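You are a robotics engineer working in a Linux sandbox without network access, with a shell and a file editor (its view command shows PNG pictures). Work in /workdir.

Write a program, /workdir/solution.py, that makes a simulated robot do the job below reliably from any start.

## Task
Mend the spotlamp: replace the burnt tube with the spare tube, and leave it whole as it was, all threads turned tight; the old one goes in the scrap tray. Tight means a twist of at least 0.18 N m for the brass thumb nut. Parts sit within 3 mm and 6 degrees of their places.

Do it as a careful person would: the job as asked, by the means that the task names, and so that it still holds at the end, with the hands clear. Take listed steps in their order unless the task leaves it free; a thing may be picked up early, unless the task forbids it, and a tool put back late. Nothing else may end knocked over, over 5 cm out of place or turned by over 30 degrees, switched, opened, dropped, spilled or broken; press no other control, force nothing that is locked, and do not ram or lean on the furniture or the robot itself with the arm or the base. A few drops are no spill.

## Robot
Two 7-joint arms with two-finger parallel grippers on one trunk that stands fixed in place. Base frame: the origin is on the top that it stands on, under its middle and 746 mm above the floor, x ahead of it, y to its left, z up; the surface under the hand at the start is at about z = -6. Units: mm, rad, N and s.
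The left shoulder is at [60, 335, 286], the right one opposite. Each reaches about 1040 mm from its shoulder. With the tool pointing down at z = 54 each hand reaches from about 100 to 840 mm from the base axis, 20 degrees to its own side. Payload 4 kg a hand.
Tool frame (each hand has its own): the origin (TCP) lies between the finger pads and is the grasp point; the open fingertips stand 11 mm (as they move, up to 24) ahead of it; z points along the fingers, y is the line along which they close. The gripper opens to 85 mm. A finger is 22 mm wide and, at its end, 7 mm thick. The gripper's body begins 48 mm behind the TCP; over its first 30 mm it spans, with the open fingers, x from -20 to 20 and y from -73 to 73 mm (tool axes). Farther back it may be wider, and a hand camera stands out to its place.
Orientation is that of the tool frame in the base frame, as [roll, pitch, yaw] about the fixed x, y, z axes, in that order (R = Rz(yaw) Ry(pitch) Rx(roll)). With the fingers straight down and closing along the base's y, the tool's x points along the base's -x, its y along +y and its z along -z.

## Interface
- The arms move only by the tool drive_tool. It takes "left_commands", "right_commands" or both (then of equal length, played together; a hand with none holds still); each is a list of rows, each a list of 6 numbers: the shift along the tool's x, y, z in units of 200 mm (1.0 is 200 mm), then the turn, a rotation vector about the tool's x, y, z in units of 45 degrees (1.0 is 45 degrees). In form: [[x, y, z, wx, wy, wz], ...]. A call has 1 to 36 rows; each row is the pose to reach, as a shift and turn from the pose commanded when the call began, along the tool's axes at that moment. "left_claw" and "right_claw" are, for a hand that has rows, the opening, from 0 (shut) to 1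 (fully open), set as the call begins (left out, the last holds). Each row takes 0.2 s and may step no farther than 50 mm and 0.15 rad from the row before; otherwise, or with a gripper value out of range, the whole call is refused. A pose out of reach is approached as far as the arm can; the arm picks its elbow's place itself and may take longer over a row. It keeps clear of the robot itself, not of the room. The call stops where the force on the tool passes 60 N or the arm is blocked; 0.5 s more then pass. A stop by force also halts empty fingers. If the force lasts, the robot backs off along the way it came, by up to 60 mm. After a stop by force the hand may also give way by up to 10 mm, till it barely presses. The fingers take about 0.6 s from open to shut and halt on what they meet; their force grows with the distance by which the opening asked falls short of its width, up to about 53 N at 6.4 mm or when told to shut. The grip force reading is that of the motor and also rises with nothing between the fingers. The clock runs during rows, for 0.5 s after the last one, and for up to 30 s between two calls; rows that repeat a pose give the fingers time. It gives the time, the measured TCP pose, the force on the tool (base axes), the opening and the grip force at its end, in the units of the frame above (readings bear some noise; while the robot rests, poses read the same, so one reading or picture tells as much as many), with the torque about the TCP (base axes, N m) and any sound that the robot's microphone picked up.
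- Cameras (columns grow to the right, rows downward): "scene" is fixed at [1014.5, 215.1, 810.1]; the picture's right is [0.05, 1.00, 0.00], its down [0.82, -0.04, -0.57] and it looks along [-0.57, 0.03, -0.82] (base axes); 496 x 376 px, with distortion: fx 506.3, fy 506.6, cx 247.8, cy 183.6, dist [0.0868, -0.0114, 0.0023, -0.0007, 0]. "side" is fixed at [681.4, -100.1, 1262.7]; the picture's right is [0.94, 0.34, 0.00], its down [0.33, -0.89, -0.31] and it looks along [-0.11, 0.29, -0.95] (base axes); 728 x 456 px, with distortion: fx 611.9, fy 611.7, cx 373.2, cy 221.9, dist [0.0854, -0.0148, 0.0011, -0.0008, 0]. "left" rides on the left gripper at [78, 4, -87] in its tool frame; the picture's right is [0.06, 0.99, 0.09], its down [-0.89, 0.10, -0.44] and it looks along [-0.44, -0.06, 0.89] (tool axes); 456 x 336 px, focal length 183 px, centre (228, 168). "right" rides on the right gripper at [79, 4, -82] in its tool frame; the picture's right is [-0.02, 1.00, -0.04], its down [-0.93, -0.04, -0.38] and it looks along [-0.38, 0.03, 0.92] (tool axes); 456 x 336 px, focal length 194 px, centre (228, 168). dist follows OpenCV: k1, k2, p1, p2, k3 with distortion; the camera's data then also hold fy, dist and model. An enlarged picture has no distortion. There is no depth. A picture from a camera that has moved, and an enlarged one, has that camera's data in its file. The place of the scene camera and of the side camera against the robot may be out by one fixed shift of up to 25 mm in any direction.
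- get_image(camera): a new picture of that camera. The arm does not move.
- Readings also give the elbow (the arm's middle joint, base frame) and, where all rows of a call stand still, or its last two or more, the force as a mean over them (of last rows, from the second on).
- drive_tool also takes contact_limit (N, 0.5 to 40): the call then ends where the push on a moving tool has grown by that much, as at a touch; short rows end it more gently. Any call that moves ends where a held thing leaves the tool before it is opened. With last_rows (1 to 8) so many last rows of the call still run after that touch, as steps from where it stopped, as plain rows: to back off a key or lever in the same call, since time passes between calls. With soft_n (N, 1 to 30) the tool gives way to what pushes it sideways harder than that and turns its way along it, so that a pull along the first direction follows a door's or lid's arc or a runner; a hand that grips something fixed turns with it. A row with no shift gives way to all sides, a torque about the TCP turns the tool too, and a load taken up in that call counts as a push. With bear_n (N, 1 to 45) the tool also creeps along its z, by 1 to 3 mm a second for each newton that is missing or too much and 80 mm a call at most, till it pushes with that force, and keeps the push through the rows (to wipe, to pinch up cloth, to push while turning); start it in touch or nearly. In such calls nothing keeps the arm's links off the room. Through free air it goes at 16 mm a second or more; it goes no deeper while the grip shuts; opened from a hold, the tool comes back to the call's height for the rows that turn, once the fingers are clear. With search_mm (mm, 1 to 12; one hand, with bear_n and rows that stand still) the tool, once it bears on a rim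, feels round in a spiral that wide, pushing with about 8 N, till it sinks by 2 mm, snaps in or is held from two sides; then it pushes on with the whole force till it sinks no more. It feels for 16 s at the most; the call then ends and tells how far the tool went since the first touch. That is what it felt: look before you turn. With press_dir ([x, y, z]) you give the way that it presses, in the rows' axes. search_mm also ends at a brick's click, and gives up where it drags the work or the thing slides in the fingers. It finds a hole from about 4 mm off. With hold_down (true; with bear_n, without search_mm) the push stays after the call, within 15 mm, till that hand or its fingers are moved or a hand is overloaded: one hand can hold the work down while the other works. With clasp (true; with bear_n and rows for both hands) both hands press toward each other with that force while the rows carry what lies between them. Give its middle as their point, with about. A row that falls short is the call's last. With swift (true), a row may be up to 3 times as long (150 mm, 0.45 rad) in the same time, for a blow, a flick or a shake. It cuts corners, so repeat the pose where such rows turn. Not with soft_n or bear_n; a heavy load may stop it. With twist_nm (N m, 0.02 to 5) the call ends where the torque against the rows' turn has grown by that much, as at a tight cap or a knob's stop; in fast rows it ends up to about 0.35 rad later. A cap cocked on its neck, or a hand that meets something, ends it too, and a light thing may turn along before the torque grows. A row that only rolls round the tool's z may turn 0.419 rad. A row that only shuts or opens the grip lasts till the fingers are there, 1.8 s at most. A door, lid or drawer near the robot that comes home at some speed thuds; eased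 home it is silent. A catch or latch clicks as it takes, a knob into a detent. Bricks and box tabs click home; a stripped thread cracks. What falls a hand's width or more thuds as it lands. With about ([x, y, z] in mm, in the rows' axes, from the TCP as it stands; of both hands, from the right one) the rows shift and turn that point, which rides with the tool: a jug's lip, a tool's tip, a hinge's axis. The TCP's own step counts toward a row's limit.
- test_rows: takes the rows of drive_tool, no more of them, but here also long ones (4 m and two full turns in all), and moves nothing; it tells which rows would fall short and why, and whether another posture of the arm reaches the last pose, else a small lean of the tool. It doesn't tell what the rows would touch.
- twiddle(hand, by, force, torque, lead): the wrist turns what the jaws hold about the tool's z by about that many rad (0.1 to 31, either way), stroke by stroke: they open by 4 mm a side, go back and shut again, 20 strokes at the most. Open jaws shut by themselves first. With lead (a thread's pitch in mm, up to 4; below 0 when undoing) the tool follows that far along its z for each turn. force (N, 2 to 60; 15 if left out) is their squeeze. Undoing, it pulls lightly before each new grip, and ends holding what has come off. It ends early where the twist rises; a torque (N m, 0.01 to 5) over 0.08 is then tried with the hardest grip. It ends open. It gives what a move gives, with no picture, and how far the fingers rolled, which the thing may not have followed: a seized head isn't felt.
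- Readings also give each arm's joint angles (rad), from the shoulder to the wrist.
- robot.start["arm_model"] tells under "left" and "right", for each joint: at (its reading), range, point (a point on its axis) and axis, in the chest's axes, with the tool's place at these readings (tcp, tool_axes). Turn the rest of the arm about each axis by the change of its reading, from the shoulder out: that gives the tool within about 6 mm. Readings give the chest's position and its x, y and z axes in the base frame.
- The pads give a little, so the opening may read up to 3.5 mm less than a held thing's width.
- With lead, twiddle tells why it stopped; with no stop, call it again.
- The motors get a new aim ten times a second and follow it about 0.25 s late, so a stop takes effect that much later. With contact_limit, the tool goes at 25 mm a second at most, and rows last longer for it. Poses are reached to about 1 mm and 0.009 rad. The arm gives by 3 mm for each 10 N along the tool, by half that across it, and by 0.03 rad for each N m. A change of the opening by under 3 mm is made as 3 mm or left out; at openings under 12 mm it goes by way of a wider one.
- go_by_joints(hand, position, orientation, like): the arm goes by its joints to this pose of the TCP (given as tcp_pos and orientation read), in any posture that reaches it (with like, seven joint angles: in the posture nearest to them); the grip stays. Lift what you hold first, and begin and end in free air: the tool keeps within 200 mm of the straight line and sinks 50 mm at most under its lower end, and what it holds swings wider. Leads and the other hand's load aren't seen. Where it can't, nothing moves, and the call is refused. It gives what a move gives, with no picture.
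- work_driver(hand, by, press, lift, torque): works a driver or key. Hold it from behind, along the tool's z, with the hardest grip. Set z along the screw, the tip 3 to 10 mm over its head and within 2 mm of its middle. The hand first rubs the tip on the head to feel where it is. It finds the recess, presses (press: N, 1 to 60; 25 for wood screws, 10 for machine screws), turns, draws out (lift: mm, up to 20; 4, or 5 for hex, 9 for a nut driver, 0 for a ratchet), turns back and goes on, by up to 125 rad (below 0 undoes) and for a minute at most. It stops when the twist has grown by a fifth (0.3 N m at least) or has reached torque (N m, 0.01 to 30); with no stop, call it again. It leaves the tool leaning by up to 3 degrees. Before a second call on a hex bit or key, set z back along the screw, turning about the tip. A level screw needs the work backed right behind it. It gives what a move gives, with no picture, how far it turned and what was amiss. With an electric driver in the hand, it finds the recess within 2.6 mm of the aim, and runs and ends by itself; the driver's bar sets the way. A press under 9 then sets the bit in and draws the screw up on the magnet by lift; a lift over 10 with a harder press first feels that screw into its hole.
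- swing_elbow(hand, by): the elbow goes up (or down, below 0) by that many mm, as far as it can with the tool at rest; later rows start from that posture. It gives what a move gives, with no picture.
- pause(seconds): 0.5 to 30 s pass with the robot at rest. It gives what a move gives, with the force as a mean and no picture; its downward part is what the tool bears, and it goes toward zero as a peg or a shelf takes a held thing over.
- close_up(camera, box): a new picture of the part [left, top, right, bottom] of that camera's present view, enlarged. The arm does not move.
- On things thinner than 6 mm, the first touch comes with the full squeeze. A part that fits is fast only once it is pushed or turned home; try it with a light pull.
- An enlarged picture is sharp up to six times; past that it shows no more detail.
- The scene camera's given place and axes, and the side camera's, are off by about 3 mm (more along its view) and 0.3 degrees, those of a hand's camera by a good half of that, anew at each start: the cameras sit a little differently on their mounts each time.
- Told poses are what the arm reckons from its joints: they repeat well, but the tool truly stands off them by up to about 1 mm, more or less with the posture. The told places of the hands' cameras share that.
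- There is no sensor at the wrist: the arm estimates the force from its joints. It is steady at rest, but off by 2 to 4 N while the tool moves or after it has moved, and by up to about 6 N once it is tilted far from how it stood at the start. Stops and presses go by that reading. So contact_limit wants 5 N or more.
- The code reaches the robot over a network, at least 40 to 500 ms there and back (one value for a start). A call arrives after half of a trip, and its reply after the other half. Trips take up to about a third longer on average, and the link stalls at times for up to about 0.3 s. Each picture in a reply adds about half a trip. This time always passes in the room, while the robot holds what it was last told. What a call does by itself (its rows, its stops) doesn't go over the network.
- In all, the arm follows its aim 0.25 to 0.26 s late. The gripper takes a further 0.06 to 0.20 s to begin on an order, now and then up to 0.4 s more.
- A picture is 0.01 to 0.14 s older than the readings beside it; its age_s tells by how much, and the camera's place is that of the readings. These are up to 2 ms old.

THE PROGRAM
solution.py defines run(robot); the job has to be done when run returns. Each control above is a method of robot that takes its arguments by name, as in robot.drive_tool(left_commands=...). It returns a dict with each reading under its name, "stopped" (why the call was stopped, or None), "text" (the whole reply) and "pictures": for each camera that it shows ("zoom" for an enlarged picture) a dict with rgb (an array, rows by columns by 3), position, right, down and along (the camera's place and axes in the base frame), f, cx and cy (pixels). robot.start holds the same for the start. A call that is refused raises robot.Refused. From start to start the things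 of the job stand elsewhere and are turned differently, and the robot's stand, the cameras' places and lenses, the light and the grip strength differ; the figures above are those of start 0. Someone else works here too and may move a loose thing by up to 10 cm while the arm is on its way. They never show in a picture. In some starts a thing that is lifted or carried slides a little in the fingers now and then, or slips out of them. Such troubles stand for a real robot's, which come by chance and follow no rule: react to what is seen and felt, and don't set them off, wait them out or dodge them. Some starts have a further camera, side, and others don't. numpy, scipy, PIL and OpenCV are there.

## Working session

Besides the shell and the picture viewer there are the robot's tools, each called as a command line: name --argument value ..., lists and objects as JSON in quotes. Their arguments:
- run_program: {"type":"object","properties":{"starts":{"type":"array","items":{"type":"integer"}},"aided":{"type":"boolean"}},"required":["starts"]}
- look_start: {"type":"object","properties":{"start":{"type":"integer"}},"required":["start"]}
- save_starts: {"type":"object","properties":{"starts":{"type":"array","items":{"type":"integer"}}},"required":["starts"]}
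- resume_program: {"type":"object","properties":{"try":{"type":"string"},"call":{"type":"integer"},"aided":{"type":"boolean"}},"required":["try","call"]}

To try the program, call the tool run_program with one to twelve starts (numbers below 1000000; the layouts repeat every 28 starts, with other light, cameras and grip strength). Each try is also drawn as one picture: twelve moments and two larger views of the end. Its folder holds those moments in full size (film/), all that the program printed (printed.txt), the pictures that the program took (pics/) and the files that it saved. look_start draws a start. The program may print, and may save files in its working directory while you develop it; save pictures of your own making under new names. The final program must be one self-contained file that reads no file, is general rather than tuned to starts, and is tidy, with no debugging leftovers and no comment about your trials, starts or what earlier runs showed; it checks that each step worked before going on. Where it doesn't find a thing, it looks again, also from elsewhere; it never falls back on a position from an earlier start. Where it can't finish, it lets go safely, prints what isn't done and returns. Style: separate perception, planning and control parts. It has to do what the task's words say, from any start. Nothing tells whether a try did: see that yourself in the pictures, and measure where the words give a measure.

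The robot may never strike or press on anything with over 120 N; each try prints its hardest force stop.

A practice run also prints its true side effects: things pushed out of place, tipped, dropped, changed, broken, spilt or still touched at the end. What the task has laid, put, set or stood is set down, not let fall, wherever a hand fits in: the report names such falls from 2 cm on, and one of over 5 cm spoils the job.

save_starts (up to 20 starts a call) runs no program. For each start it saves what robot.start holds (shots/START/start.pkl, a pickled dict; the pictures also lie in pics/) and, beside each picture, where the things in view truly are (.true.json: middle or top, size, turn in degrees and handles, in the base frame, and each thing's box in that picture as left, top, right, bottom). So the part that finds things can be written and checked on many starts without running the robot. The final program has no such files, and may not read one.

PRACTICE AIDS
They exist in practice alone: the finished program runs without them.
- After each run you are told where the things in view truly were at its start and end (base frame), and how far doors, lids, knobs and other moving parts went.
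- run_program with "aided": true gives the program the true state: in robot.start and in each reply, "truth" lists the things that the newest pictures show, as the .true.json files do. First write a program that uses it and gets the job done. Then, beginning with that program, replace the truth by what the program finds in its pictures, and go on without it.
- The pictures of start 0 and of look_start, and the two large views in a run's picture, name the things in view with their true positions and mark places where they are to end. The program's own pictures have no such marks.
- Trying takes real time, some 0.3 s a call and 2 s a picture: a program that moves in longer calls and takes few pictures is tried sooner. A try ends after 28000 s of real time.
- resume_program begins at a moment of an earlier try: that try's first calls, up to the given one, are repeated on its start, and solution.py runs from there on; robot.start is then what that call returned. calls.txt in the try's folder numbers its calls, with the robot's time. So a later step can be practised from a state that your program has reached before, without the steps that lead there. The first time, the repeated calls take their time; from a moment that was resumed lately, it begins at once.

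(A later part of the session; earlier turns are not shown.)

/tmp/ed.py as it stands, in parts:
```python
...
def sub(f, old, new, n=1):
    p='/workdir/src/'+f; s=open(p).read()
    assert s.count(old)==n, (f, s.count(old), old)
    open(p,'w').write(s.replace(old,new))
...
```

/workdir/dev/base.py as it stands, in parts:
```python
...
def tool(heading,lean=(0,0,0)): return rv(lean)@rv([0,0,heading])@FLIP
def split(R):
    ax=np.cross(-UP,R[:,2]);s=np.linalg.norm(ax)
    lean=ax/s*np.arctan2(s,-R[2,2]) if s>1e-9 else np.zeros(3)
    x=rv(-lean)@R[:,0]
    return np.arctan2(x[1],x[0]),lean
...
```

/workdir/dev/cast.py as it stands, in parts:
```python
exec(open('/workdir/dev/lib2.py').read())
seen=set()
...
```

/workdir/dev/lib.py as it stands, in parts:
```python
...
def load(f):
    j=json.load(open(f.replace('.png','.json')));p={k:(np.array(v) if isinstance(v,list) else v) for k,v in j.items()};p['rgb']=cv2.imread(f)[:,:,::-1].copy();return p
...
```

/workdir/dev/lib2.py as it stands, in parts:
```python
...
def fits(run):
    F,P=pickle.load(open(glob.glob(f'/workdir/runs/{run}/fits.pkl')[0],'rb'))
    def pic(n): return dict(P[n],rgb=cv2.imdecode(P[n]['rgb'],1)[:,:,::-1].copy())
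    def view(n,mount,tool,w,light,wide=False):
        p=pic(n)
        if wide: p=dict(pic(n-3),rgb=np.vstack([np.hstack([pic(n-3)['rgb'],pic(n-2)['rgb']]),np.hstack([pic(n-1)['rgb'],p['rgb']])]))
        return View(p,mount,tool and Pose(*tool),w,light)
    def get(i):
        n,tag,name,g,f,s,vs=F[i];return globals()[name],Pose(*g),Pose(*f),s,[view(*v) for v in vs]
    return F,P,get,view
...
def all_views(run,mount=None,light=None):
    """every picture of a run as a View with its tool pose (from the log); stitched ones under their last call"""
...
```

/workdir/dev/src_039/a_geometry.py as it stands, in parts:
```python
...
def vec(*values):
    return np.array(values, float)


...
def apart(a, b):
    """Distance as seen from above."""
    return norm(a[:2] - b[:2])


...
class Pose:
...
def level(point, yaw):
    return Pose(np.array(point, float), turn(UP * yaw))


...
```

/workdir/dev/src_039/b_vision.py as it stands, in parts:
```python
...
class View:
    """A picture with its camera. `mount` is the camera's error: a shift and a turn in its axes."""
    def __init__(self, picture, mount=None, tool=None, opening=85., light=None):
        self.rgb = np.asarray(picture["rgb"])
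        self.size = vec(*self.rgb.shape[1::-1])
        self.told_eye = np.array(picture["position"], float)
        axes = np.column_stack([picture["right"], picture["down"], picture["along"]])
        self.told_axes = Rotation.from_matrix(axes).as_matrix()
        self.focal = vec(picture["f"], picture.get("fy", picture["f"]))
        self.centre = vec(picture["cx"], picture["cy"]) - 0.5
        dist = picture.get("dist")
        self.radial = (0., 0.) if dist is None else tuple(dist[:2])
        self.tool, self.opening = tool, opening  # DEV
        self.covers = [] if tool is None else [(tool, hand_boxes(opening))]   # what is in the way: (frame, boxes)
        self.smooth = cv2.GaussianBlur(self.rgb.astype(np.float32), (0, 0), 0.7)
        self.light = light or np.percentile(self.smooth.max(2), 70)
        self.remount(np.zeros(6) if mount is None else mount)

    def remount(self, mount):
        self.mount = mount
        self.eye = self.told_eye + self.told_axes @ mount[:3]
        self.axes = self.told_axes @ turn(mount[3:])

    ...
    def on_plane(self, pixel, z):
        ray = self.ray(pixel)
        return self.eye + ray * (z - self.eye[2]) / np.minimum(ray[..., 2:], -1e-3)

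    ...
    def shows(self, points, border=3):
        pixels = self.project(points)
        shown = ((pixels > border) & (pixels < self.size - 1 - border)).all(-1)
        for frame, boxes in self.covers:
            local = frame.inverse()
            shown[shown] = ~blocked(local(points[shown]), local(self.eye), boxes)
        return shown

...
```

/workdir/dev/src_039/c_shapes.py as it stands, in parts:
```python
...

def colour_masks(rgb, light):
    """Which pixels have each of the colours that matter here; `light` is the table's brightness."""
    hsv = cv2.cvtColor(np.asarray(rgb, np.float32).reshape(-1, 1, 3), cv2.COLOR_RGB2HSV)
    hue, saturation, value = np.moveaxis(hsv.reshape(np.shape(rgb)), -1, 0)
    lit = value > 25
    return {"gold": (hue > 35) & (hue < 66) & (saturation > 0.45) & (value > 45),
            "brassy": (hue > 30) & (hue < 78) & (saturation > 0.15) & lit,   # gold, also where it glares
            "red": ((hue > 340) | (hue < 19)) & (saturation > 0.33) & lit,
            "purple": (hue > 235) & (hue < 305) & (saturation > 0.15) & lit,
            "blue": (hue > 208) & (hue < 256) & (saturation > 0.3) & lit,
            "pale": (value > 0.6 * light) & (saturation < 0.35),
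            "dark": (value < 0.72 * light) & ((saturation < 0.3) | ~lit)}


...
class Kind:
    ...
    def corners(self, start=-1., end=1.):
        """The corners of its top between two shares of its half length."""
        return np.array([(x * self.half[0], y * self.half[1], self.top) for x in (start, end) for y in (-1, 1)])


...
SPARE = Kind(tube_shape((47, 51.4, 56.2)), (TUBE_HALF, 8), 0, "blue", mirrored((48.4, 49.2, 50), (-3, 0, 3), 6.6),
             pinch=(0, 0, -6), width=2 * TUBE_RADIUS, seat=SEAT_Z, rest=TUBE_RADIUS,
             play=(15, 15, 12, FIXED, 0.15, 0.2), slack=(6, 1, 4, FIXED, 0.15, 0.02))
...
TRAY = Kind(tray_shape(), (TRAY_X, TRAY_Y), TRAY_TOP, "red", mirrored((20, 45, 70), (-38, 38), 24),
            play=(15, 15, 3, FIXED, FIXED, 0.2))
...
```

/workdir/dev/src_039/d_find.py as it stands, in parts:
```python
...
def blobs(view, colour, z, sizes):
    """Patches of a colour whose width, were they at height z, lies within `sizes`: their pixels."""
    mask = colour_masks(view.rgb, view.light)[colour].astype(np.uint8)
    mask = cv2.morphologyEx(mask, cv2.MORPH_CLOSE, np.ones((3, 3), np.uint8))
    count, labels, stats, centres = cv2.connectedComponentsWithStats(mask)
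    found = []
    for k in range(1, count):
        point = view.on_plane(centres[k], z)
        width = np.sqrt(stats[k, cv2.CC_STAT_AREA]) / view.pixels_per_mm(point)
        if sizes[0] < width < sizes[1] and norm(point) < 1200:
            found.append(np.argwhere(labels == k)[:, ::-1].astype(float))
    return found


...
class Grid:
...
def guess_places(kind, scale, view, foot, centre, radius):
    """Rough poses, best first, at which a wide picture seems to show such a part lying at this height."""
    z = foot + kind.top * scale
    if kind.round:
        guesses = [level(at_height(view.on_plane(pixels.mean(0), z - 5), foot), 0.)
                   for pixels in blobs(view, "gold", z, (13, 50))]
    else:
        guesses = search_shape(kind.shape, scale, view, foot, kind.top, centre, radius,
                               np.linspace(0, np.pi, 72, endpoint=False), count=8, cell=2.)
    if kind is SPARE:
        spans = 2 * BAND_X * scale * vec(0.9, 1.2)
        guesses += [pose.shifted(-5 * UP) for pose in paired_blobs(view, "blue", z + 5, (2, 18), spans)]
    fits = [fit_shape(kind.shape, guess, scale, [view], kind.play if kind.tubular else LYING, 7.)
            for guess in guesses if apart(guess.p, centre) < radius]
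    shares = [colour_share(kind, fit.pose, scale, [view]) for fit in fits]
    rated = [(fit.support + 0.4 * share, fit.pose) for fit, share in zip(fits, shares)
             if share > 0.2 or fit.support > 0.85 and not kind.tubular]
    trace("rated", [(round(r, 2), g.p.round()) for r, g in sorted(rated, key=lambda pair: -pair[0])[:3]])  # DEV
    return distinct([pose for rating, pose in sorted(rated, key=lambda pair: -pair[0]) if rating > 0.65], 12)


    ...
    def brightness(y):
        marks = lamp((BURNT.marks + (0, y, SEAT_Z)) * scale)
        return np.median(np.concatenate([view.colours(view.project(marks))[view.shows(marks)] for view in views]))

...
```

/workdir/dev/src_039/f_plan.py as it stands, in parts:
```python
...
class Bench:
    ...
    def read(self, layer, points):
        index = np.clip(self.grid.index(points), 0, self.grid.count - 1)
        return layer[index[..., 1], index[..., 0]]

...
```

View /workdir/view/b105.png

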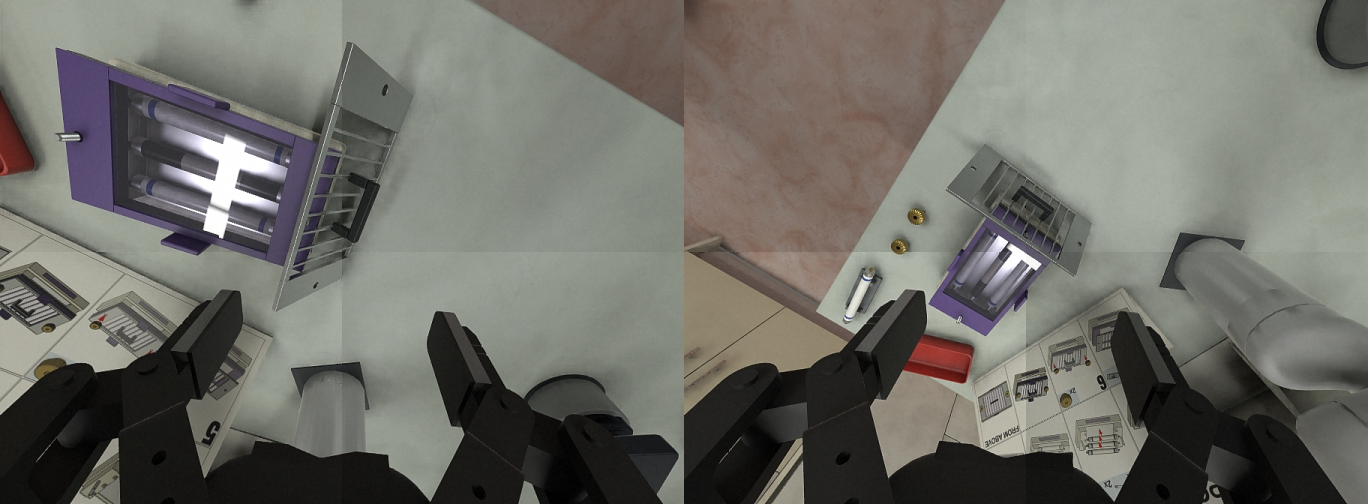

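```bash
cd /workdir && cat dev/lib.py | head -24; nproc; cat > dev/mkwide.py <<'E'
"""collect the survey's wide views with the true spare/tray poses"""
exec(open('/workdir/dev/lib2.py').read())
seen=set();out=[]
for f in sorted(glob.glob('/workdir/runs/0[234]*/fits.pkl'))[::-1]:
    run=f.split('/')[-2];s=run.split('start')[1]
    if s in seen: continue
    try:
        F,P,get,view=fits(run);i=[k for k,x in enumerate(F) if x[1]=='lamp'];_,_,lamp,scale,vs=get(i[0])
        V=all_views(run,vs[-1].mount,vs[-1].light)
    except Exception: continue
    T={}
    for l in open(f.replace('fits.pkl','log.txt')):
        import re
        m=re.match(r'  \* #(\d+) recognise (SPARE|TRAY) .* sup (\S+)',l)
        if m and float(m[3])>.8 and m[2] not in T: T[m[2]]=F[int(m[1])][4]
    if s=='104': T=dict(SPARE=(vec(744,-395,3),level((0,0,0),np.radians(-156)).R),TRAY=(vec(770,-218,-9),level((0,0,0),np.radians(34)).R))
    W=[v for n,v in V.items() if v.kind=='wide' and n<(130 if s=='104' else 70)]
    if not W or not T: continue
    seen.add(s)
    for v in W:
        pic=dict(rgb=v.rgb,position=v.told_eye,right=v.told_axes[:,0],down=v.told_axes[:,1],along=v.told_axes[:,2],f=v.focal[0],cx=v.centre[0]+.5,cy=v.centre[1]+.5)
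        for k,p in T.items():
            if v.shows(Pose(*p)(globals()[k].corners()*scale)).all(): out.append((s,k,p,scale,lamp.p[2],pic,v.mount,(v.tool.p,v.tool.R),v.opening,v.light))
pickle.dump(out,open('/workdir/dev/wide.pkl','wb'));print(len(seen),len(out))
E
python3 dev/mkwide.py; cat > dev/twide.py <<'E'
exec(open('/workdir/dev/lib2.py').read())
from multiprocessing import Pool
cv2.setNumThreads(1)
D=pickle.load(open('/workdir/dev/wide.pkl','rb'))
C={'plain':((1,1,1),0),'yel':((1,1,.88),0),'blue':((.92,1,1.1),0),'green':((.9,1,.9),0),'mag':((1.1,1,1.1),0),'red':((1.12,1,.95),0),'soft':((1,1,1),1.1),'softyel':((1,1,.9),1.)}
def one(a):
    (s,k,p,scale,table,pic,mount,tool,w,light),c=a;g,b=C[c];kind=globals()[k]
    rgb=np.clip(pic['rgb']*vec(*g),0,255).astype(np.uint8)
    if b: rgb=cv2.GaussianBlur(rgb,(0,0),b)
    if 'without_cast' in globals(): rgb=without_cast(rgb)
    v=View(dict(pic,rgb=rgb),mount,Pose(*tool),w,light)
    centre=v.on_plane(v.centre,table)
    if apart(centre,p[0])>330: return None
    G=guess_places(kind,scale,v,table+kind.rest*scale,centre,380)
    return next((i for i,q in enumerate(G) if apart(q.p,p[0])<20),9),len(G)
with Pool() as pool:
  for c in (sys.argv[1:] or C):
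    R=pool.map(one,[(d,c) for d in D])
    for k in ('SPARE','TRAY'):
        r=[(d[0],x) for d,x in zip(D,R) if d[1]==k and x]
        print(c,k,len(r),'first',sum(x[0]==0 for s,x in r),'second',sum(x[0]==1 for s,x in r),'extra',sum(x[1]-(x[0]<9) for s,x in r),'miss',[s for s,x in r if x[0]>1])
E
export OMP_NUM_THREADS=1 OPENBLAS_NUM_THREADS=1; time python3 dev/twide.py
```

```text
import glob,json,pickle,sys,time
def trace(*a): pass
for _f in sorted(glob.glob('/workdir/src/*.py')): exec(compile(open(_f).read(),_f,'exec'))
np.set_printoptions(precision=2,suppress=True,linewidth=200)
def load(f):
    j=json.load(open(f.replace('.png','.json')));p={k:(np.array(v) if isinstance(v,list) else v) for k,v in j.items()};p['rgb']=cv2.imread(f)[:,:,::-1].copy();return p
def overlay(shape,pose,scale,view,k=2):
    im=cv2.resize(view.rgb[:,:,::-1],None,fx=k,fy=k,interpolation=cv2.INTER_CUBIC)
    m=match_edges(shape,pose,scale,view,.8)
    if m is None:return im
    pts,e,_=misses(m,pose,scale)
    for q,w,x in zip(view.project(pts),m.weights,e):
        cv2.circle(im,tuple(int(round(((a+.5)*k-.5)*16)) for a in q),16,(0,255,0) if w>.15 and abs(x)<.3 else (0,255,255) if w>.15 and abs(x)<.6 else (0,0,255),-1,cv2.LINE_AA,4)
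    return im
def sheet(ims,cols,out='/workdir/view/a.png',sc=1):
    h=max(i.shape[0] for i in ims);w=max(i.shape[1] for i in ims);rows=(len(ims)+cols-1)//cols
    M=np.zeros((rows*h,cols*w,3),np.uint8)
    for k,i in enumerate(ims):
        r,c=divmod(k,cols);M[r*h:r*h+i.shape[0],c*w:c*w+i.shape[1]]=i if i.ndim==3 else i[...,None]
    if sc!=1:M=cv2.resize(M,None,fx=sc,fy=sc,interpolation=cv2.INTER_AREA)
    cv2.imwrite(out,M)
def edge_report(shape,items,width=1.2):
    """items: (pose,scale,views). per-edge 3D shift (and radius change) that the pictures ask for"""
    D={}
2
35 130
Still running in the background as job /tmp/bash_jobs.1000/43d3c88334bd (pid 10893).
```

```bash
J=/tmp/bash_jobs.1000/43d3c88334bd; for i in $(seq 1 55); do [ -f $J/rc ] && break; sleep 10; done; tail -n +26 $J/stdout | cut -c1-260; cat $J/stderr | tail -5; cat $J/rc
```

```text
35 130
plain SPARE 70 first 64 second 1 extra 8 miss ['104', '104', '104', '104', '74']
plain TRAY 58 first 55 second 3 extra 39 miss []
yel SPARE 70 first 53 second 0 extra 2 miss ['104', '104', '104', '104', '79', '79', '76', '57', '57', '74', '74', '64', '64', '8', '27', '27', '10']
yel TRAY 58 first 56 second 2 extra 44 miss []
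blue SPARE 70 first 67 second 0 extra 101 miss ['61', '74', '74']
blue TRAY 58 first 56 second 2 extra 40 miss []
green SPARE 70 first 62 second 0 extra 7 miss ['104', '104', '104', '104', '79', '79', '74', '74']
green TRAY 58 first 56 second 2 extra 42 miss []
mag SPARE 70 first 64 second 0 extra 20 miss ['104', '104', '104', '104', '74', '74']
mag TRAY 58 first 56 second 2 extra 42 miss []
red SPARE 70 first 55 second 0 extra 0 miss ['104', '104', '104', '104', '83', '83', '79', '79', '76', '74', '74', '64', '64', '27', '27']
red TRAY 58 first 58 second 0 extra 48 miss []
soft SPARE 70 first 50 second 0 extra 0 miss ['104', '104', '104', '104', '83', '79', '79', '76', '76', '57', '57', '74', '74', '64', '64', '8', '8', '27', '27', '10']
soft TRAY 58 first 55 second 3 extra 36 miss []
softyel SPARE 70 first 35 second 0 extra 0 miss ['104', '104', '104', '104', '83', '83', '80', '80', '79', '79', '76', '76', '57', '57', '77', '77', '74', '74', '74', '22', '22', '22', '73', '73', '71', '64', '64', '63', '63', '63', '8', '8', '27', '27', '10']
softyel TRAY 58 first 56 second 2 extra 36 miss []

real	9m46.112s
user	18m57.706s
sys	0m3.707s
0
```

```bash
cd /workdir && python3 - <<'E'
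exec(open('dev/ed.py').read())
sub('b_vision.py','''        self.remount(np.zeros(6) if mount is None else mount)
''','''        pixels = self.smooth[::3, ::3].reshape(-1, 3)
        self.white = 1 + np.median(pixels[pixels.min(1) >= np.percentile(pixels.min(1), 70)], 0)
        self.remount(np.zeros(6) if mount is None else mount)
''')
sub('c_shapes.py','''def colour_masks(rgb, light):
    """Which pixels have each of the colours that matter here; `light` is the table's brightness."""''','''def colour_masks(rgb, view):
    """Which of these pixels of a view have each of the colours that matter here."""''')
sub('c_shapes.py','''    lit = value > 25
''','''    red, green, blue = np.moveaxis(rgb / view.white, -1, 0)   # thin bands look faint, so the cast is taken out
    lit = value > 25
''')
sub('c_shapes.py','''(hue > 208) & (hue < 256) & (saturation > 0.3) & lit,''','''(blue > 1.07 * np.maximum(red, green) + 0.035) & (green > 0.94 * red),''')
sub('c_shapes.py','0.6 * light','0.6 * view.light')
sub('c_shapes.py','0.72 * light','0.72 * view.light')
sub('d_find.py',', view.light)',', view)',3)
sub('d_find.py','(2, 18), spans','(3, 22), spans')
E
sed -i "s/^D=pickle.load(open('\/workdir\/dev\/wide.pkl','rb'))/D=[d for d in pickle.load(open('\/workdir\/dev\/wide.pkl','rb')) if d[1]=='SPARE']/; s/for k in ('SPARE','TRAY'):/for k in ('SPARE',):/" dev/twide.py
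export OMP_NUM_THREADS=1 OPENBLAS_NUM_THREADS=1; time timeout 550 python3 -u dev/twide.py plain softyel blue red soft
```

```text
plain SPARE 70 first 68 second 0 extra 238 miss ['74', '74']
softyel SPARE 70 first 68 second 0 extra 134 miss ['74', '74']
blue SPARE 70 first 68 second 0 extra 250 miss ['74', '74']
red SPARE 70 first 68 second 0 extra 243 miss ['74', '74']
soft SPARE 70 first 68 second 0 extra 127 miss ['74', '74']
real	5m35.494s
user	10m27.762s
sys	0m4.862s
```

```bash
cd /workdir && wc -l src/*.py && cat src/b_vision.py
```

```text
   134 src/a_geometry.py
   258 src/b_vision.py
   158 src/c_shapes.py
   237 src/d_find.py
   250 src/f_plan.py
   177 src/g_hand.py
   803 src/h_job.py
  2017 total
# ======================================================================================
# Perception: cameras and the fitting of edge models
# ======================================================================================

def blocked(points, eye, boxes):
    """Which points an axis-aligned box hides from the eye."""
    hidden = np.zeros(len(points), bool)
    way = eye - points
    way = np.where(np.abs(way) < 1e-6, 1e-6, way)
    for low, high in boxes:
        a, b = (low - points) / way, (high - points) / way
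        enter, leave = np.minimum(a, b).max(1), np.maximum(a, b).min(1)
        hidden |= (enter < leave) & (leave > 0) & (enter < 1)
    return hidden


def hand_boxes(opening):
    """Fingers, links and body of the gripper in the tool frame, a little oversize outward."""
    half, tip = opening / 2, tip_ahead(opening)
    boxes = [(vec(-40, -45, -150), vec(24, 45, -47))]
    for inner, outer, width, front, back in ((half - 0.4, half + 10, 13, tip + 2, -30),
                                             (half, half + 19, 11, tip - 3, -30),
                                             (half, half + 30, 19, tip - 28, -40),
                                             (min(half, 8), half + 48, 22, tip - 42, -90)):
        boxes.append((vec(-width, inner, back), vec(width, outer, front)))
        boxes.append((vec(-width, -outer, back), vec(width, -inner, front)))
    return boxes


class View:
    """A picture with its camera. `mount` is the camera's error: a shift and a turn in its axes."""

    def __init__(self, picture, mount=None, tool=None, opening=85., light=None):
        self.rgb = np.asarray(picture["rgb"])
        self.size = vec(*self.rgb.shape[1::-1])
        self.told_eye = np.array(picture["position"], float)
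        axes = np.column_stack([picture["right"], picture["down"], picture["along"]])
        self.told_axes = Rotation.from_matrix(axes).as_matrix()
        self.focal = vec(picture["f"], picture.get("fy", picture["f"]))
        self.centre = vec(picture["cx"], picture["cy"]) - 0.5
        dist = picture.get("dist")
        self.radial = (0., 0.) if dist is None else tuple(dist[:2])
        self.tool, self.opening = tool, opening  # DEV
        self.covers = [] if tool is None else [(tool, hand_boxes(opening))]   # what is in the way: (frame, boxes)
        self.smooth = cv2.GaussianBlur(self.rgb.astype(np.float32), (0, 0), 0.7)
        self.light = light or np.percentile(self.smooth.max(2), 70)
        pixels = self.smooth[::3, ::3].reshape(-1, 3)
        self.white = 1 + np.median(pixels[pixels.min(1) >= np.percentile(pixels.min(1), 70)], 0)
        self.remount(np.zeros(6) if mount is None else mount)

    def remount(self, mount):
        self.mount = mount
        self.eye = self.told_eye + self.told_axes @ mount[:3]
        self.axes = self.told_axes @ turn(mount[3:])

    def _bulge(self, xy):
        r2 = np.minimum((xy ** 2).sum(-1, keepdims=True), 2.)
        return 1 + self.radial[0] * r2 + self.radial[1] * r2 ** 2

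    def project(self, points):
        local = (np.asarray(points, float) - self.eye) @ self.axes
        xy = local[..., :2] / np.maximum(local[..., 2:], 1e-3)
        return xy * self._bulge(xy) * self.focal + self.centre

    def ray(self, pixel):
        xy = seen = (np.asarray(pixel, float) - self.centre) / self.focal
        for _ in range(4):
            xy = seen / self._bulge(xy)
        return unit(np.concatenate([xy, np.ones_like(xy[..., :1])], -1) @ self.axes.T)

    def on_plane(self, pixel, z):
        ray = self.ray(pixel)
        return self.eye + ray * (z - self.eye[2]) / np.minimum(ray[..., 2:], -1e-3)

    def pixels_per_mm(self, points):
        return self.focal[0] / np.maximum((points - self.eye) @ self.axes[:, 2], 1.)

    def shows(self, points, border=3):
        pixels = self.project(points)
        shown = ((pixels > border) & (pixels < self.size - 1 - border)).all(-1)
        for frame, boxes in self.covers:
            local = frame.inverse()
            shown[shown] = ~blocked(local(points[shown]), local(self.eye), boxes)
        return shown

    def box_round(self, points, margin):
        """The part of the picture, of its own proportions, that holds the points and a margin in mm."""
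        points = np.atleast_2d(points)
        pixels = np.clip(self.project(points), 0, self.size)
        extent = np.ptp(pixels, axis=0) + 2 * margin * self.pixels_per_mm(points).max()
        half = self.size / 2 * np.clip((extent / self.size).max(), 1 / 6, 0.95)
        middle = np.clip((pixels.min(0) + pixels.max(0)) / 2, half, self.size - half)
        return [int(round(x)) for x in (*(middle - half), *(middle + half))]

    def colours(self, pixels):
        flat = np.clip(pixels.reshape(-1, 2), -1e4, 1e4).astype(np.float32)
        grid = np.resize(flat, (len(flat) // 512 + 1, 512, 2))
        values = cv2.remap(self.smooth, grid, None, cv2.INTER_LINEAR, borderMode=cv2.BORDER_REPLICATE)
        return values.reshape(-1, 3)[:len(flat)].reshape(pixels.shape[:-1] + (3,))


class Shape:
    """The edges of a part in its own frame, at nominal size."""

    def __init__(self):
        self.edges, self.rods, self.solids = [], [], []

    def _add(self, points, tangents, face, other_face, crease):
        rows = np.broadcast_arrays(points, tangents, face, other_face, float(crease))
        self.edges.append(np.stack(rows, 1))

    def line(self, a, b, face=UP, other_face=UP, crease=True):
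        """An edge between two faces; unless a crease, it counts only where it is the outline."""
        a, b = vec(*a), vec(*b)
        count = max(2, int(norm(b - a) / 2.5))
        shares = (np.arange(count)[:, None] + 1) / (count + 1)
        self._add(a + shares * (b - a), unit(b - a), face, other_face, crease)

    def walls(self, low, high, inward=False, foot=True, crease=False):
        """The edges of an upright box or, inward, of a window."""
        corners = [(low[0], low[1]), (high[0], low[1]), (high[0], high[1]), (low[0], high[1])]
        for a, b, out in zip(corners, corners[1:] + corners[:1], (-EY, EX, EY, -EX)):
            out = -out if inward else out
            self.line((*a, high[2]), (*b, high[2]), UP, out, crease)
            if foot:
                self.line((*a, low[2]), (*b, low[2]), -UP, out, False)

    def ring(self, centre, radius, axis=UP, count=24, face=None, other_face=None, crease=True):
        """A round edge; a face given as +1 or -1 is the wall that looks outward or inward."""
        angles = np.arange(count)[:, None] * 2 * np.pi / count
        out = np.cos(angles) * EY + np.sin(angles) * np.cross(axis, EY)
        faces = [axis if f is None else out * f if np.isscalar(f) else f for f in (face, other_face)]
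        self._add(vec(*centre) + radius * out, np.cross(axis, out), *faces, crease)

    def rod(self, a, b, radius, count):
        self.rods.append((np.linspace(a, b, count), unit(vec(*b) - vec(*a)), radius))

    def solid(self, a, b):
        self.solids.append((np.minimum(a, b) + 0.2, np.maximum(a, b) - 0.2))

    @property
    def radius(self):
        return norm(np.concatenate(self.edges)[:, 0, :2], axis=1).max()

    def outline(self, eye):
        """Points on the edges that show from the eye, and their tangents."""
        points, tangents, face, other, crease = np.concatenate(self.edges).transpose(1, 0, 2)
        sight = unit(eye - points)
        one, two = (sight * face).sum(1), (sight * other).sum(1)
        shown = np.where(crease[:, 0] > 0, np.maximum(one, two) > 0.3, one * two < 0)
        found = [(points[shown], tangents[shown])]
        for core, along, radius in self.rods:
            aside = radius * unit(np.cross(along, eye - core))
            found += [(edge, np.broadcast_to(along, core.shape)) for edge in (core + aside, core - aside)]
        points, tangents = (np.concatenate(column) for column in zip(*found))
        free = ~blocked(points, eye, self.solids)
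        return points[free], tangents[free]


@dataclass
class Matches:
    """Model points of one view and the picture's edges that were found for them."""
    view: View
    local: np.ndarray
    normals: np.ndarray
    targets: np.ndarray
    weights: np.ndarray


def match_edges(shape, pose, scale, view, reach):
    """Seek the picture's edge across each model edge, up to `reach` mm to either side."""
    local, tangents = shape.outline(pose.inverse()(view.eye) / scale)
    shown = view.shows(pose(local * scale))
    if shown.sum() < 4:
        return None
    local, tangents = local[shown], tangents[shown]
    points = pose(local * scale)
    pixels = view.project(points)
    along = unit(view.project(points + 0.1 * tangents @ pose.R.T) - pixels)
    normals = along[:, ::-1] * (1, -1)
    span = np.clip(reach * view.pixels_per_mm(points), 1.5, 40)[:, None]
    steps = np.arange(-np.ceil(span.max()) - 1, np.ceil(span.max()) + 1.1, 0.5)
    lines = pixels[:, None] + steps[:, None] * normals[:, None]
    profile = np.mean([view.colours(lines + k * along[:, None]) for k in (-1.5, 0, 1.5)], 0)
    change = profile[:, 2:] - profile[:, :-2]
    grey = change.mean(2, keepdims=True)
    strength = np.hypot(grey[..., 0], 1.2 * norm(change - grey, axis=2))
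    strength *= np.sqrt(150 / (profile[:, 1:-1].mean(2) + 30))
    before, here, after, steps = strength[:, :-2], strength[:, 1:-1], strength[:, 2:], steps[2:-2]
    peaks = (here >= before) & (here > after) & (np.abs(steps) <= span)
    best = (peaks * np.sqrt(here) * np.exp(-0.7 * (steps / span) ** 2)).argmax(1)
    pick = np.arange(len(best)), best
    bend = np.maximum(2 * here[pick] - before[pick] - after[pick], 1e-6)
    offsets = steps[best] + np.clip(0.25 * (after[pick] - before[pick]) / bend, -0.25, 0.25)
    weights = peaks[pick] * np.clip((here[pick] - 2.5) / 6, 0, 1)
    return Matches(view, local, normals, pixels + offsets[:, None] * normals, weights)


def misses(found, pose, scale):
    """The matched points, how far (mm) each lies off its edge, and the way in which that grows."""
    view = found.view
    points = pose(found.local * scale)
    pixels = view.project(points)
    xy = (pixels - view.centre) / view.focal
    slope = np.column_stack([found.normals, -(found.normals * xy).sum(1)]) @ view.axes.T
    return points, ((pixels - found.targets) * found.normals).sum(1) / view.pixels_per_mm(points), slope


@dataclass
class Fit:
    pose: Pose
    scale: float
    support: float = 0.    # the share of the model's visible edges that the pictures bear out
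    snugness: float = 0.   # and the share that they bear out very closely


FIXED = 1e-4
LYING = (15, 15, 0.3, FIXED, FIXED, 0.2)


def fit_shape(shape, pose, scale, views, play=LYING, reach=4., pivot=(0, 0, 0), stretch=1e-6, mount_play=None):
    """Move a shape until its edges lie on those of the pictures.

    `play` is how far it may be off along and about its own axes (through `pivot`), `stretch` how
    far its scale may. With `mount_play` the views' common camera error is solved for as well.
    """
    spread = np.r_[play, stretch, np.full(6, 1e-7) if mount_play is None else mount_play]
    gone = np.zeros(13)
    if mount_play is not None:
        gone[7:] = views[0].mount
    for width in np.r_[np.geomspace(reach, 0.8, 5), 0.8]:
        found = [match_edges(shape, pose, scale, view, width) for view in views]
        found = [f for f in found if f is not None]
        if not found:
            return Fit(pose, scale)
        for softness in (0.6 * width, 0.35 * width, 0.25 * width):
            hinge, rows, errors = pose(pivot), [], []
            for f in found:
                points, error, slope = misses(f, pose, scale)
                errors.append(error)
                rows.append(np.column_stack([
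                    slope @ pose.R, np.cross(points - hinge, slope) @ pose.R, (slope @ pose.R * f.local).sum(1),
                    -slope @ f.view.axes, -np.cross(points - f.view.eye, slope) @ f.view.axes]))
            rows, errors = np.concatenate(rows) * spread, np.concatenate(errors)
            sure = np.concatenate([f.weights for f in found])
            weights = sure / (1 + (errors / softness) ** 2) / max(0.5, softness) ** 2
            step = -spread * np.linalg.solve(rows.T @ (rows * weights[:, None]) + np.eye(13),
                                             rows.T @ (weights * errors) + gone / spread)
            gone += step
            pose = pose.turned(pose.R @ step[3:6], hinge).shifted(pose.R @ step[:3])
            scale += step[6]
            if mount_play is not None:
                for view in views:
                    view.remount(gone[7:].copy())
    return Fit(pose, scale, np.mean((sure > 0.15) & (np.abs(errors) < 0.6)),
               np.mean(sure * np.exp(-(errors / 0.25) ** 2)))
```

```bash
cd /workdir && cat src/d_find.py
```

```text
# ======================================================================================
# Perception: finding things
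# ======================================================================================

def blobs(view, colour, z, sizes):
    """Patches of a colour whose width, were they at height z, lies within `sizes`: their pixels."""
    mask = colour_masks(view.rgb, view)[colour].astype(np.uint8)
    mask = cv2.morphologyEx(mask, cv2.MORPH_CLOSE, np.ones((3, 3), np.uint8))
    count, labels, stats, centres = cv2.connectedComponentsWithStats(mask)
    found = []
    for k in range(1, count):
        point = view.on_plane(centres[k], z)
        width = np.sqrt(stats[k, cv2.CC_STAT_AREA]) / view.pixels_per_mm(point)
        if sizes[0] < width < sizes[1] and norm(point) < 1200:
            found.append(np.argwhere(labels == k)[:, ::-1].astype(float))
    return found


def paired_blobs(view, colour, z, sizes, spans):
    """Level poses midway between two patches of a colour that lie a given span apart."""
    points = [view.on_plane(pixels.mean(0), z) for pixels in blobs(view, colour, z, sizes)]
    return [level((a + b) / 2, bearing(b - a)) for a, b in combinations(points, 2)
            if spans[0] < norm(a - b) < spans[1]]


def distinct(poses, gap):
    """The poses without those that lie within the gap of an earlier one."""
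    kept = []
    for pose in poses:
        if all(apart(pose.p, other.p) > gap for other in kept):
            kept.append(pose)
    return kept


def guess_lamps(views):
    """Rough poses of the shut lamp, best first: two brass nuts with purple between, seen by many."""
    grid = np.array(list(product(np.linspace(-100, 100, 60), np.linspace(-62, 62, 40), [-12.])))
    guesses = []
    for view in views:
        for pose in paired_blobs(view, "gold", 76., (11, 45), (150, 215)):
            purple = colour_masks(view.colours(view.project(pose(grid))), view)["purple"].mean()
            guesses.append((pose, 1 + min(10 * purple, 1.), view))

    def votes(pose):
        return sum(max([score * np.exp(-(apart(pose.p, other.p) / 45) ** 2
                                       - (wrap(pose.yaw - other.yaw, np.pi) / 0.2) ** 2)
                        for other, score, seen_by in guesses if seen_by is view], default=0.) for view in views)

    return [pose.shifted(-80 * UP)
            for pose in distinct(sorted((guess[0] for guess in guesses), key=votes, reverse=True), 60)]


class Grid:
    """A square of the base frame's x-y plane, cut into cells; arrays over it are [y, x]."""

    def __init__(self, centre, radius, cell):
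        self.cell, self.count = cell, 2 * int(radius / cell)
        self.origin = np.asarray(centre[:2], float) - self.count // 2 * cell

    def points(self, z):
        x, y = np.meshgrid(*(self.origin[:, None] + self.cell * np.arange(self.count)))
        return np.stack([x, y, np.full_like(x, z)], -1)

    def index(self, points):
        return np.round((np.asarray(points)[..., :2] - self.origin) / self.cell).astype(int)

    def picture(self, view, z):
        """The view as if from straight above, true for height z, and the cells that it covers."""
        points = self.points(z)
        return view.colours(view.project(points)), view.shows(points)


def search_shape(shape, scale, view, foot, top, centre, radius, yaws, count=4, cell=1.6):
    """Level poses near a centre at which the shape's edges best meet those of the picture."""
    z = foot + top * scale
    grid = Grid(centre, radius + 1.15 * scale * shape.radius, cell)
    picture, covered = grid.picture(view, z)
    gradient = np.gradient(np.sqrt(picture + 10), axis=(0, 1))
    field = ((gradient[1] + 1j * gradient[0]) ** 2).sum(2)
    field = ndimage.gaussian_filter(covered * field / (np.abs(field) + 0.06), 0.9)
    spectrum = np.fft.fft2(field)
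    best, best_yaw = np.full(field.shape, -1.), np.zeros(field.shape)
    for yaw in yaws:
        pose = level(at_height(centre, foot), yaw)
        points, tangents = shape.outline(pose.inverse()(view.eye) / scale)
        sight = pose(points * scale) - view.eye
        flat = view.eye + sight * (z - view.eye[2]) / sight[:, 2:] - pose.p
        column, row = np.round(flat[:, :2] / cell).astype(int).T % grid.count
        template = np.zeros(field.shape, complex)
        np.add.at(template, (row, column), -((tangents @ pose.R.T) @ (1, 1j, 0)) ** 2 / len(points))
        score = np.fft.ifft2(spectrum * np.fft.fft2(template).conj()).real
        best_yaw[score > best] = yaw
        best = np.maximum(best, score)
    places = grid.points(foot)
    peaks = (best == ndimage.maximum_filter(best, 7)) & (norm((places - centre)[..., :2], axis=2) <= radius)
    order = np.argsort(-best[peaks])[:count]
    return [level(place, yaw) for place, yaw in zip(places[peaks][order], best_yaw[peaks][order])]


def colour_share(kind, pose, scale, views):
    """The share of the part's coloured points that have its colour in the pictures."""
    marks = pose(kind.marks * scale)
    hits = [colour_masks(view.colours(view.project(marks)), view)[kind.colour][view.shows(marks)]
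            for view in views]
    return np.concatenate(hits + [[False]]).mean()


def recognise(kind, guess, scale, views, play=None, pivot=(0, 0, 0), least=None, tries=40):
    """The part's pose, if the pictures show such a part about where it is guessed to be."""
    def best(fits):
        return max(fits, key=lambda f: f.support + f.snugness + 0.3 * colour_share(kind, f.pose, scale, views))

    play, least = play or kind.play, least or kind.least
    fit = best(fit_shape(kind.shape, guess, scale, views, play, reach, pivot) for reach in (1.2, 3., 8.))
    spreads = np.geomspace(0.7, 2.5, tries)[:, None] * np.minimum(play, (4, 2, 5, 1, 1, 0.02))
    for step in spreads * np.random.default_rng(0).uniform(-1, 1, spreads.shape):
        if fit.support > least + 0.18:
            break
        start = guess.turned(guess.R @ step[3:], guess(pivot)).shifted(guess.R @ step[:3])
        fit = best([fit, fit_shape(kind.shape, start, scale, views, play, 6., pivot)])
    share = colour_share(kind, fit.pose, scale, views)
    trace("recognise", kind, guess, fit, share, views)  # DEV
    beyond_doubt = fit.support > least + 0.18 and (share > 0.1 or not kind.tubular)   # sheen may wash a colour out
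    return fit.pose if beyond_doubt or fit.support > least and share > 0.3 else None


def guess_places(kind, scale, view, foot, centre, radius):
    """Rough poses, best first, at which a wide picture seems to show such a part lying at this height."""
    z = foot + kind.top * scale
    if kind.round:
        guesses = [level(at_height(view.on_plane(pixels.mean(0), z - 5), foot), 0.)
                   for pixels in blobs(view, "gold", z, (13, 50))]
    else:
        guesses = search_shape(kind.shape, scale, view, foot, kind.top, centre, radius,
                               np.linspace(0, np.pi, 72, endpoint=False), count=8, cell=2.)
    if kind is SPARE:
        spans = 2 * BAND_X * scale * vec(0.9, 1.2)
        guesses += [pose.shifted(-5 * UP) for pose in paired_blobs(view, "blue", z + 5, (3, 22), spans)]
    fits = [fit_shape(kind.shape, guess, scale, [view], kind.play if kind.tubular else LYING, 7.)
            for guess in guesses if apart(guess.p, centre) < radius]
    shares = [colour_share(kind, fit.pose, scale, [view]) for fit in fits]
    rated = [(fit.support + 0.4 * share, fit.pose) for fit, share in zip(fits, shares)
             if share > 0.2 or fit.support > 0.85 and not kind.tubular]
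    trace("rated", [(round(r, 2), g.p.round()) for r, g in sorted(rated, key=lambda pair: -pair[0])[:3]])  # DEV
    return distinct([pose for rating, pose in sorted(rated, key=lambda pair: -pair[0]) if rating > 0.65], 12)


def fit_shut_lamp(guess, view):
    """The shut lamp's pose and size in one picture from above; the two are not yet told apart well."""
    yaws = guess.yaw + np.arange(-0.2, 0.21, 0.025)
    fits = [fit_shape(SHUT_LAMP, pose, scale, [view], stretch=0.05) for scale in np.arange(0.91, 1.14, 0.03)
            for pose in search_shape(SHUT_LAMP, scale, view, guess.p[2], NUT_SEAT, guess.p, 50, yaws, 1)]
    return max(fits, key=lambda fit: fit.support, default=Fit(guess, 1.))


def burnt_seat(lamp, scale, views):
    """Which of the lamp's seats holds the tube whose ends are blackened."""
    def brightness(y):
        marks = lamp((BURNT.marks + (0, y, SEAT_Z)) * scale)
        return np.median(np.concatenate([view.colours(view.project(marks))[view.shows(marks)] for view in views]))

    ranked = sorted(SEAT_Y, key=brightness)
    return ranked[0] if brightness(ranked[0]) < 0.7 * brightness(ranked[1]) else None


def bare_table(views, grid, lamp):
    """The cells that show as plain table: even in tone and of the colour that surrounds the lamp."""
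    points = grid.points(lamp.p[2])
    local = np.abs(lamp.inverse()(points))
    gap = np.maximum(local[..., 0] - BASE_X, local[..., 1] - BASE_Y)
    layers = []
    for view in views:
        tone = np.log(view.smooth + 12)
        rough = norm(tone - cv2.GaussianBlur(tone, (0, 0), 2.), axis=2)
        tint = cv2.GaussianBlur(tone[..., ::2] - tone[..., 1:2], (0, 0), 1.5)
        pixels = view.project(points).astype(np.float32)
        rough, tint = (cv2.remap(image, pixels, None, cv2.INTER_NEAREST)
                       for image in (cv2.blur(rough, (3, 3)), tint))
        layers.append((view.shows(points), rough, tint))
    near = [shown & (gap > 20) & (gap < 110) for shown, _, _ in layers]
    grain = np.percentile(np.concatenate([layer[1][cells] for layer, cells in zip(layers, near)]), 20)
    colour = np.median(np.concatenate([tint[cells & (rough < 2 * grain)]
                                       for (_, rough, tint), cells in zip(layers, near)]), 0)
    bare = np.zeros(gap.shape, bool)
    for shown, rough, tint in layers:
        plain = shown & (rough < 0.015 + 2.2 * grain) & (norm(tint - colour, axis=2) < 0.09)
        labels, count = ndimage.label(ndimage.binary_opening(plain, iterations=2))
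        if count:
            sizes = ndimage.sum(gap < 300, labels, np.arange(1, count + 1))
            bare |= labels == 1 + sizes.argmax()
    return bare


def tall_things(pairs, table):
    """Points on patterned things that stand high over the table, found by parallax in pairs of views."""
    points = [np.empty((0, 3))]
    for one, two in pairs:
        greys = [cv2.cvtColor(view.rgb, cv2.COLOR_RGB2GRAY) for view in (one, two)]
        corners = cv2.goodFeaturesToTrack(greys[0], 700, 0.01, 5).reshape(-1, 2)
        expected = two.project(one.on_plane(corners, table + 130)).astype(np.float32)
        tracked, found, _ = cv2.calcOpticalFlowPyrLK(*greys, corners, expected, winSize=(13, 13), maxLevel=2,
                                                     flags=cv2.OPTFLOW_USE_INITIAL_FLOW)
        a, b, base = one.ray(corners), two.ray(tracked), two.eye - one.eye
        across = np.cross(a, b)
        met = one.eye + a * ((np.cross(base, b) * across).sum(1) / ((across ** 2).sum(1) + 1e-9))[:, None]
        alike = [cv2.matchTemplate(*(cv2.getRectSubPix(grey, (13, 13), pixel) for grey, pixel in zip(greys, pixels)),
                                   cv2.TM_CCOEFF_NORMED)[0, 0] > 0.85 for pixels in zip(corners, tracked)]
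        points.append(met[(found[:, 0] > 0) & alike & (np.abs(unit(across) @ base) < 1.2)
                          & one.shows(met) & two.shows(met)])
    points = np.concatenate(points)
    points = points[(points[:, 2] > table + 50) & (points[:, 2] < table + 310)]
    return points[KDTree(points).query_ball_point(points, 25, return_length=True) > 4]


def whole_boards(points, cells):
    """Points that fill leaning boards, of which `points` show a part, and the room behind them, over the cells."""
    chance, filled = np.random.default_rng(0), [points]
    while len(points) > 25:
        a, b, c = points[chance.integers(len(points), size=(3, 400))]
        normals = unit(np.cross(b - a, c - a))
        leaning = np.abs(np.abs(normals[:, 2:]) - 0.5) < 0.3
        on_face = max(leaning & (np.abs(((points - a[:, None]) * normals[:, None]).sum(2)) < 12), key=np.sum)
        face, points = points[on_face], points[~on_face]
        if len(face) < 25:
            break
        centre = face.mean(0)
        normal = np.linalg.svd(face - centre, full_matrices=False)[2][2]
        along = unit(np.cross(UP, normal))
        heights = (centre - cells) @ normal / normal[2]
        first, last = np.percentile(face @ along, (1, 99))
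        more = np.clip(BOARD_WIDTH - (last - first), 25, len(face))
        under = (heights < 2 * BOARD_HEIGHT) & (first - more < cells @ along) & (cells @ along < last + more)
        filled += [cells[under & (heights > z)] + z * UP for z in np.arange(15, BOARD_HEIGHT, 15)]
        points = points[np.abs((points - centre) @ normal) > 40]
    return np.concatenate(filled)
```

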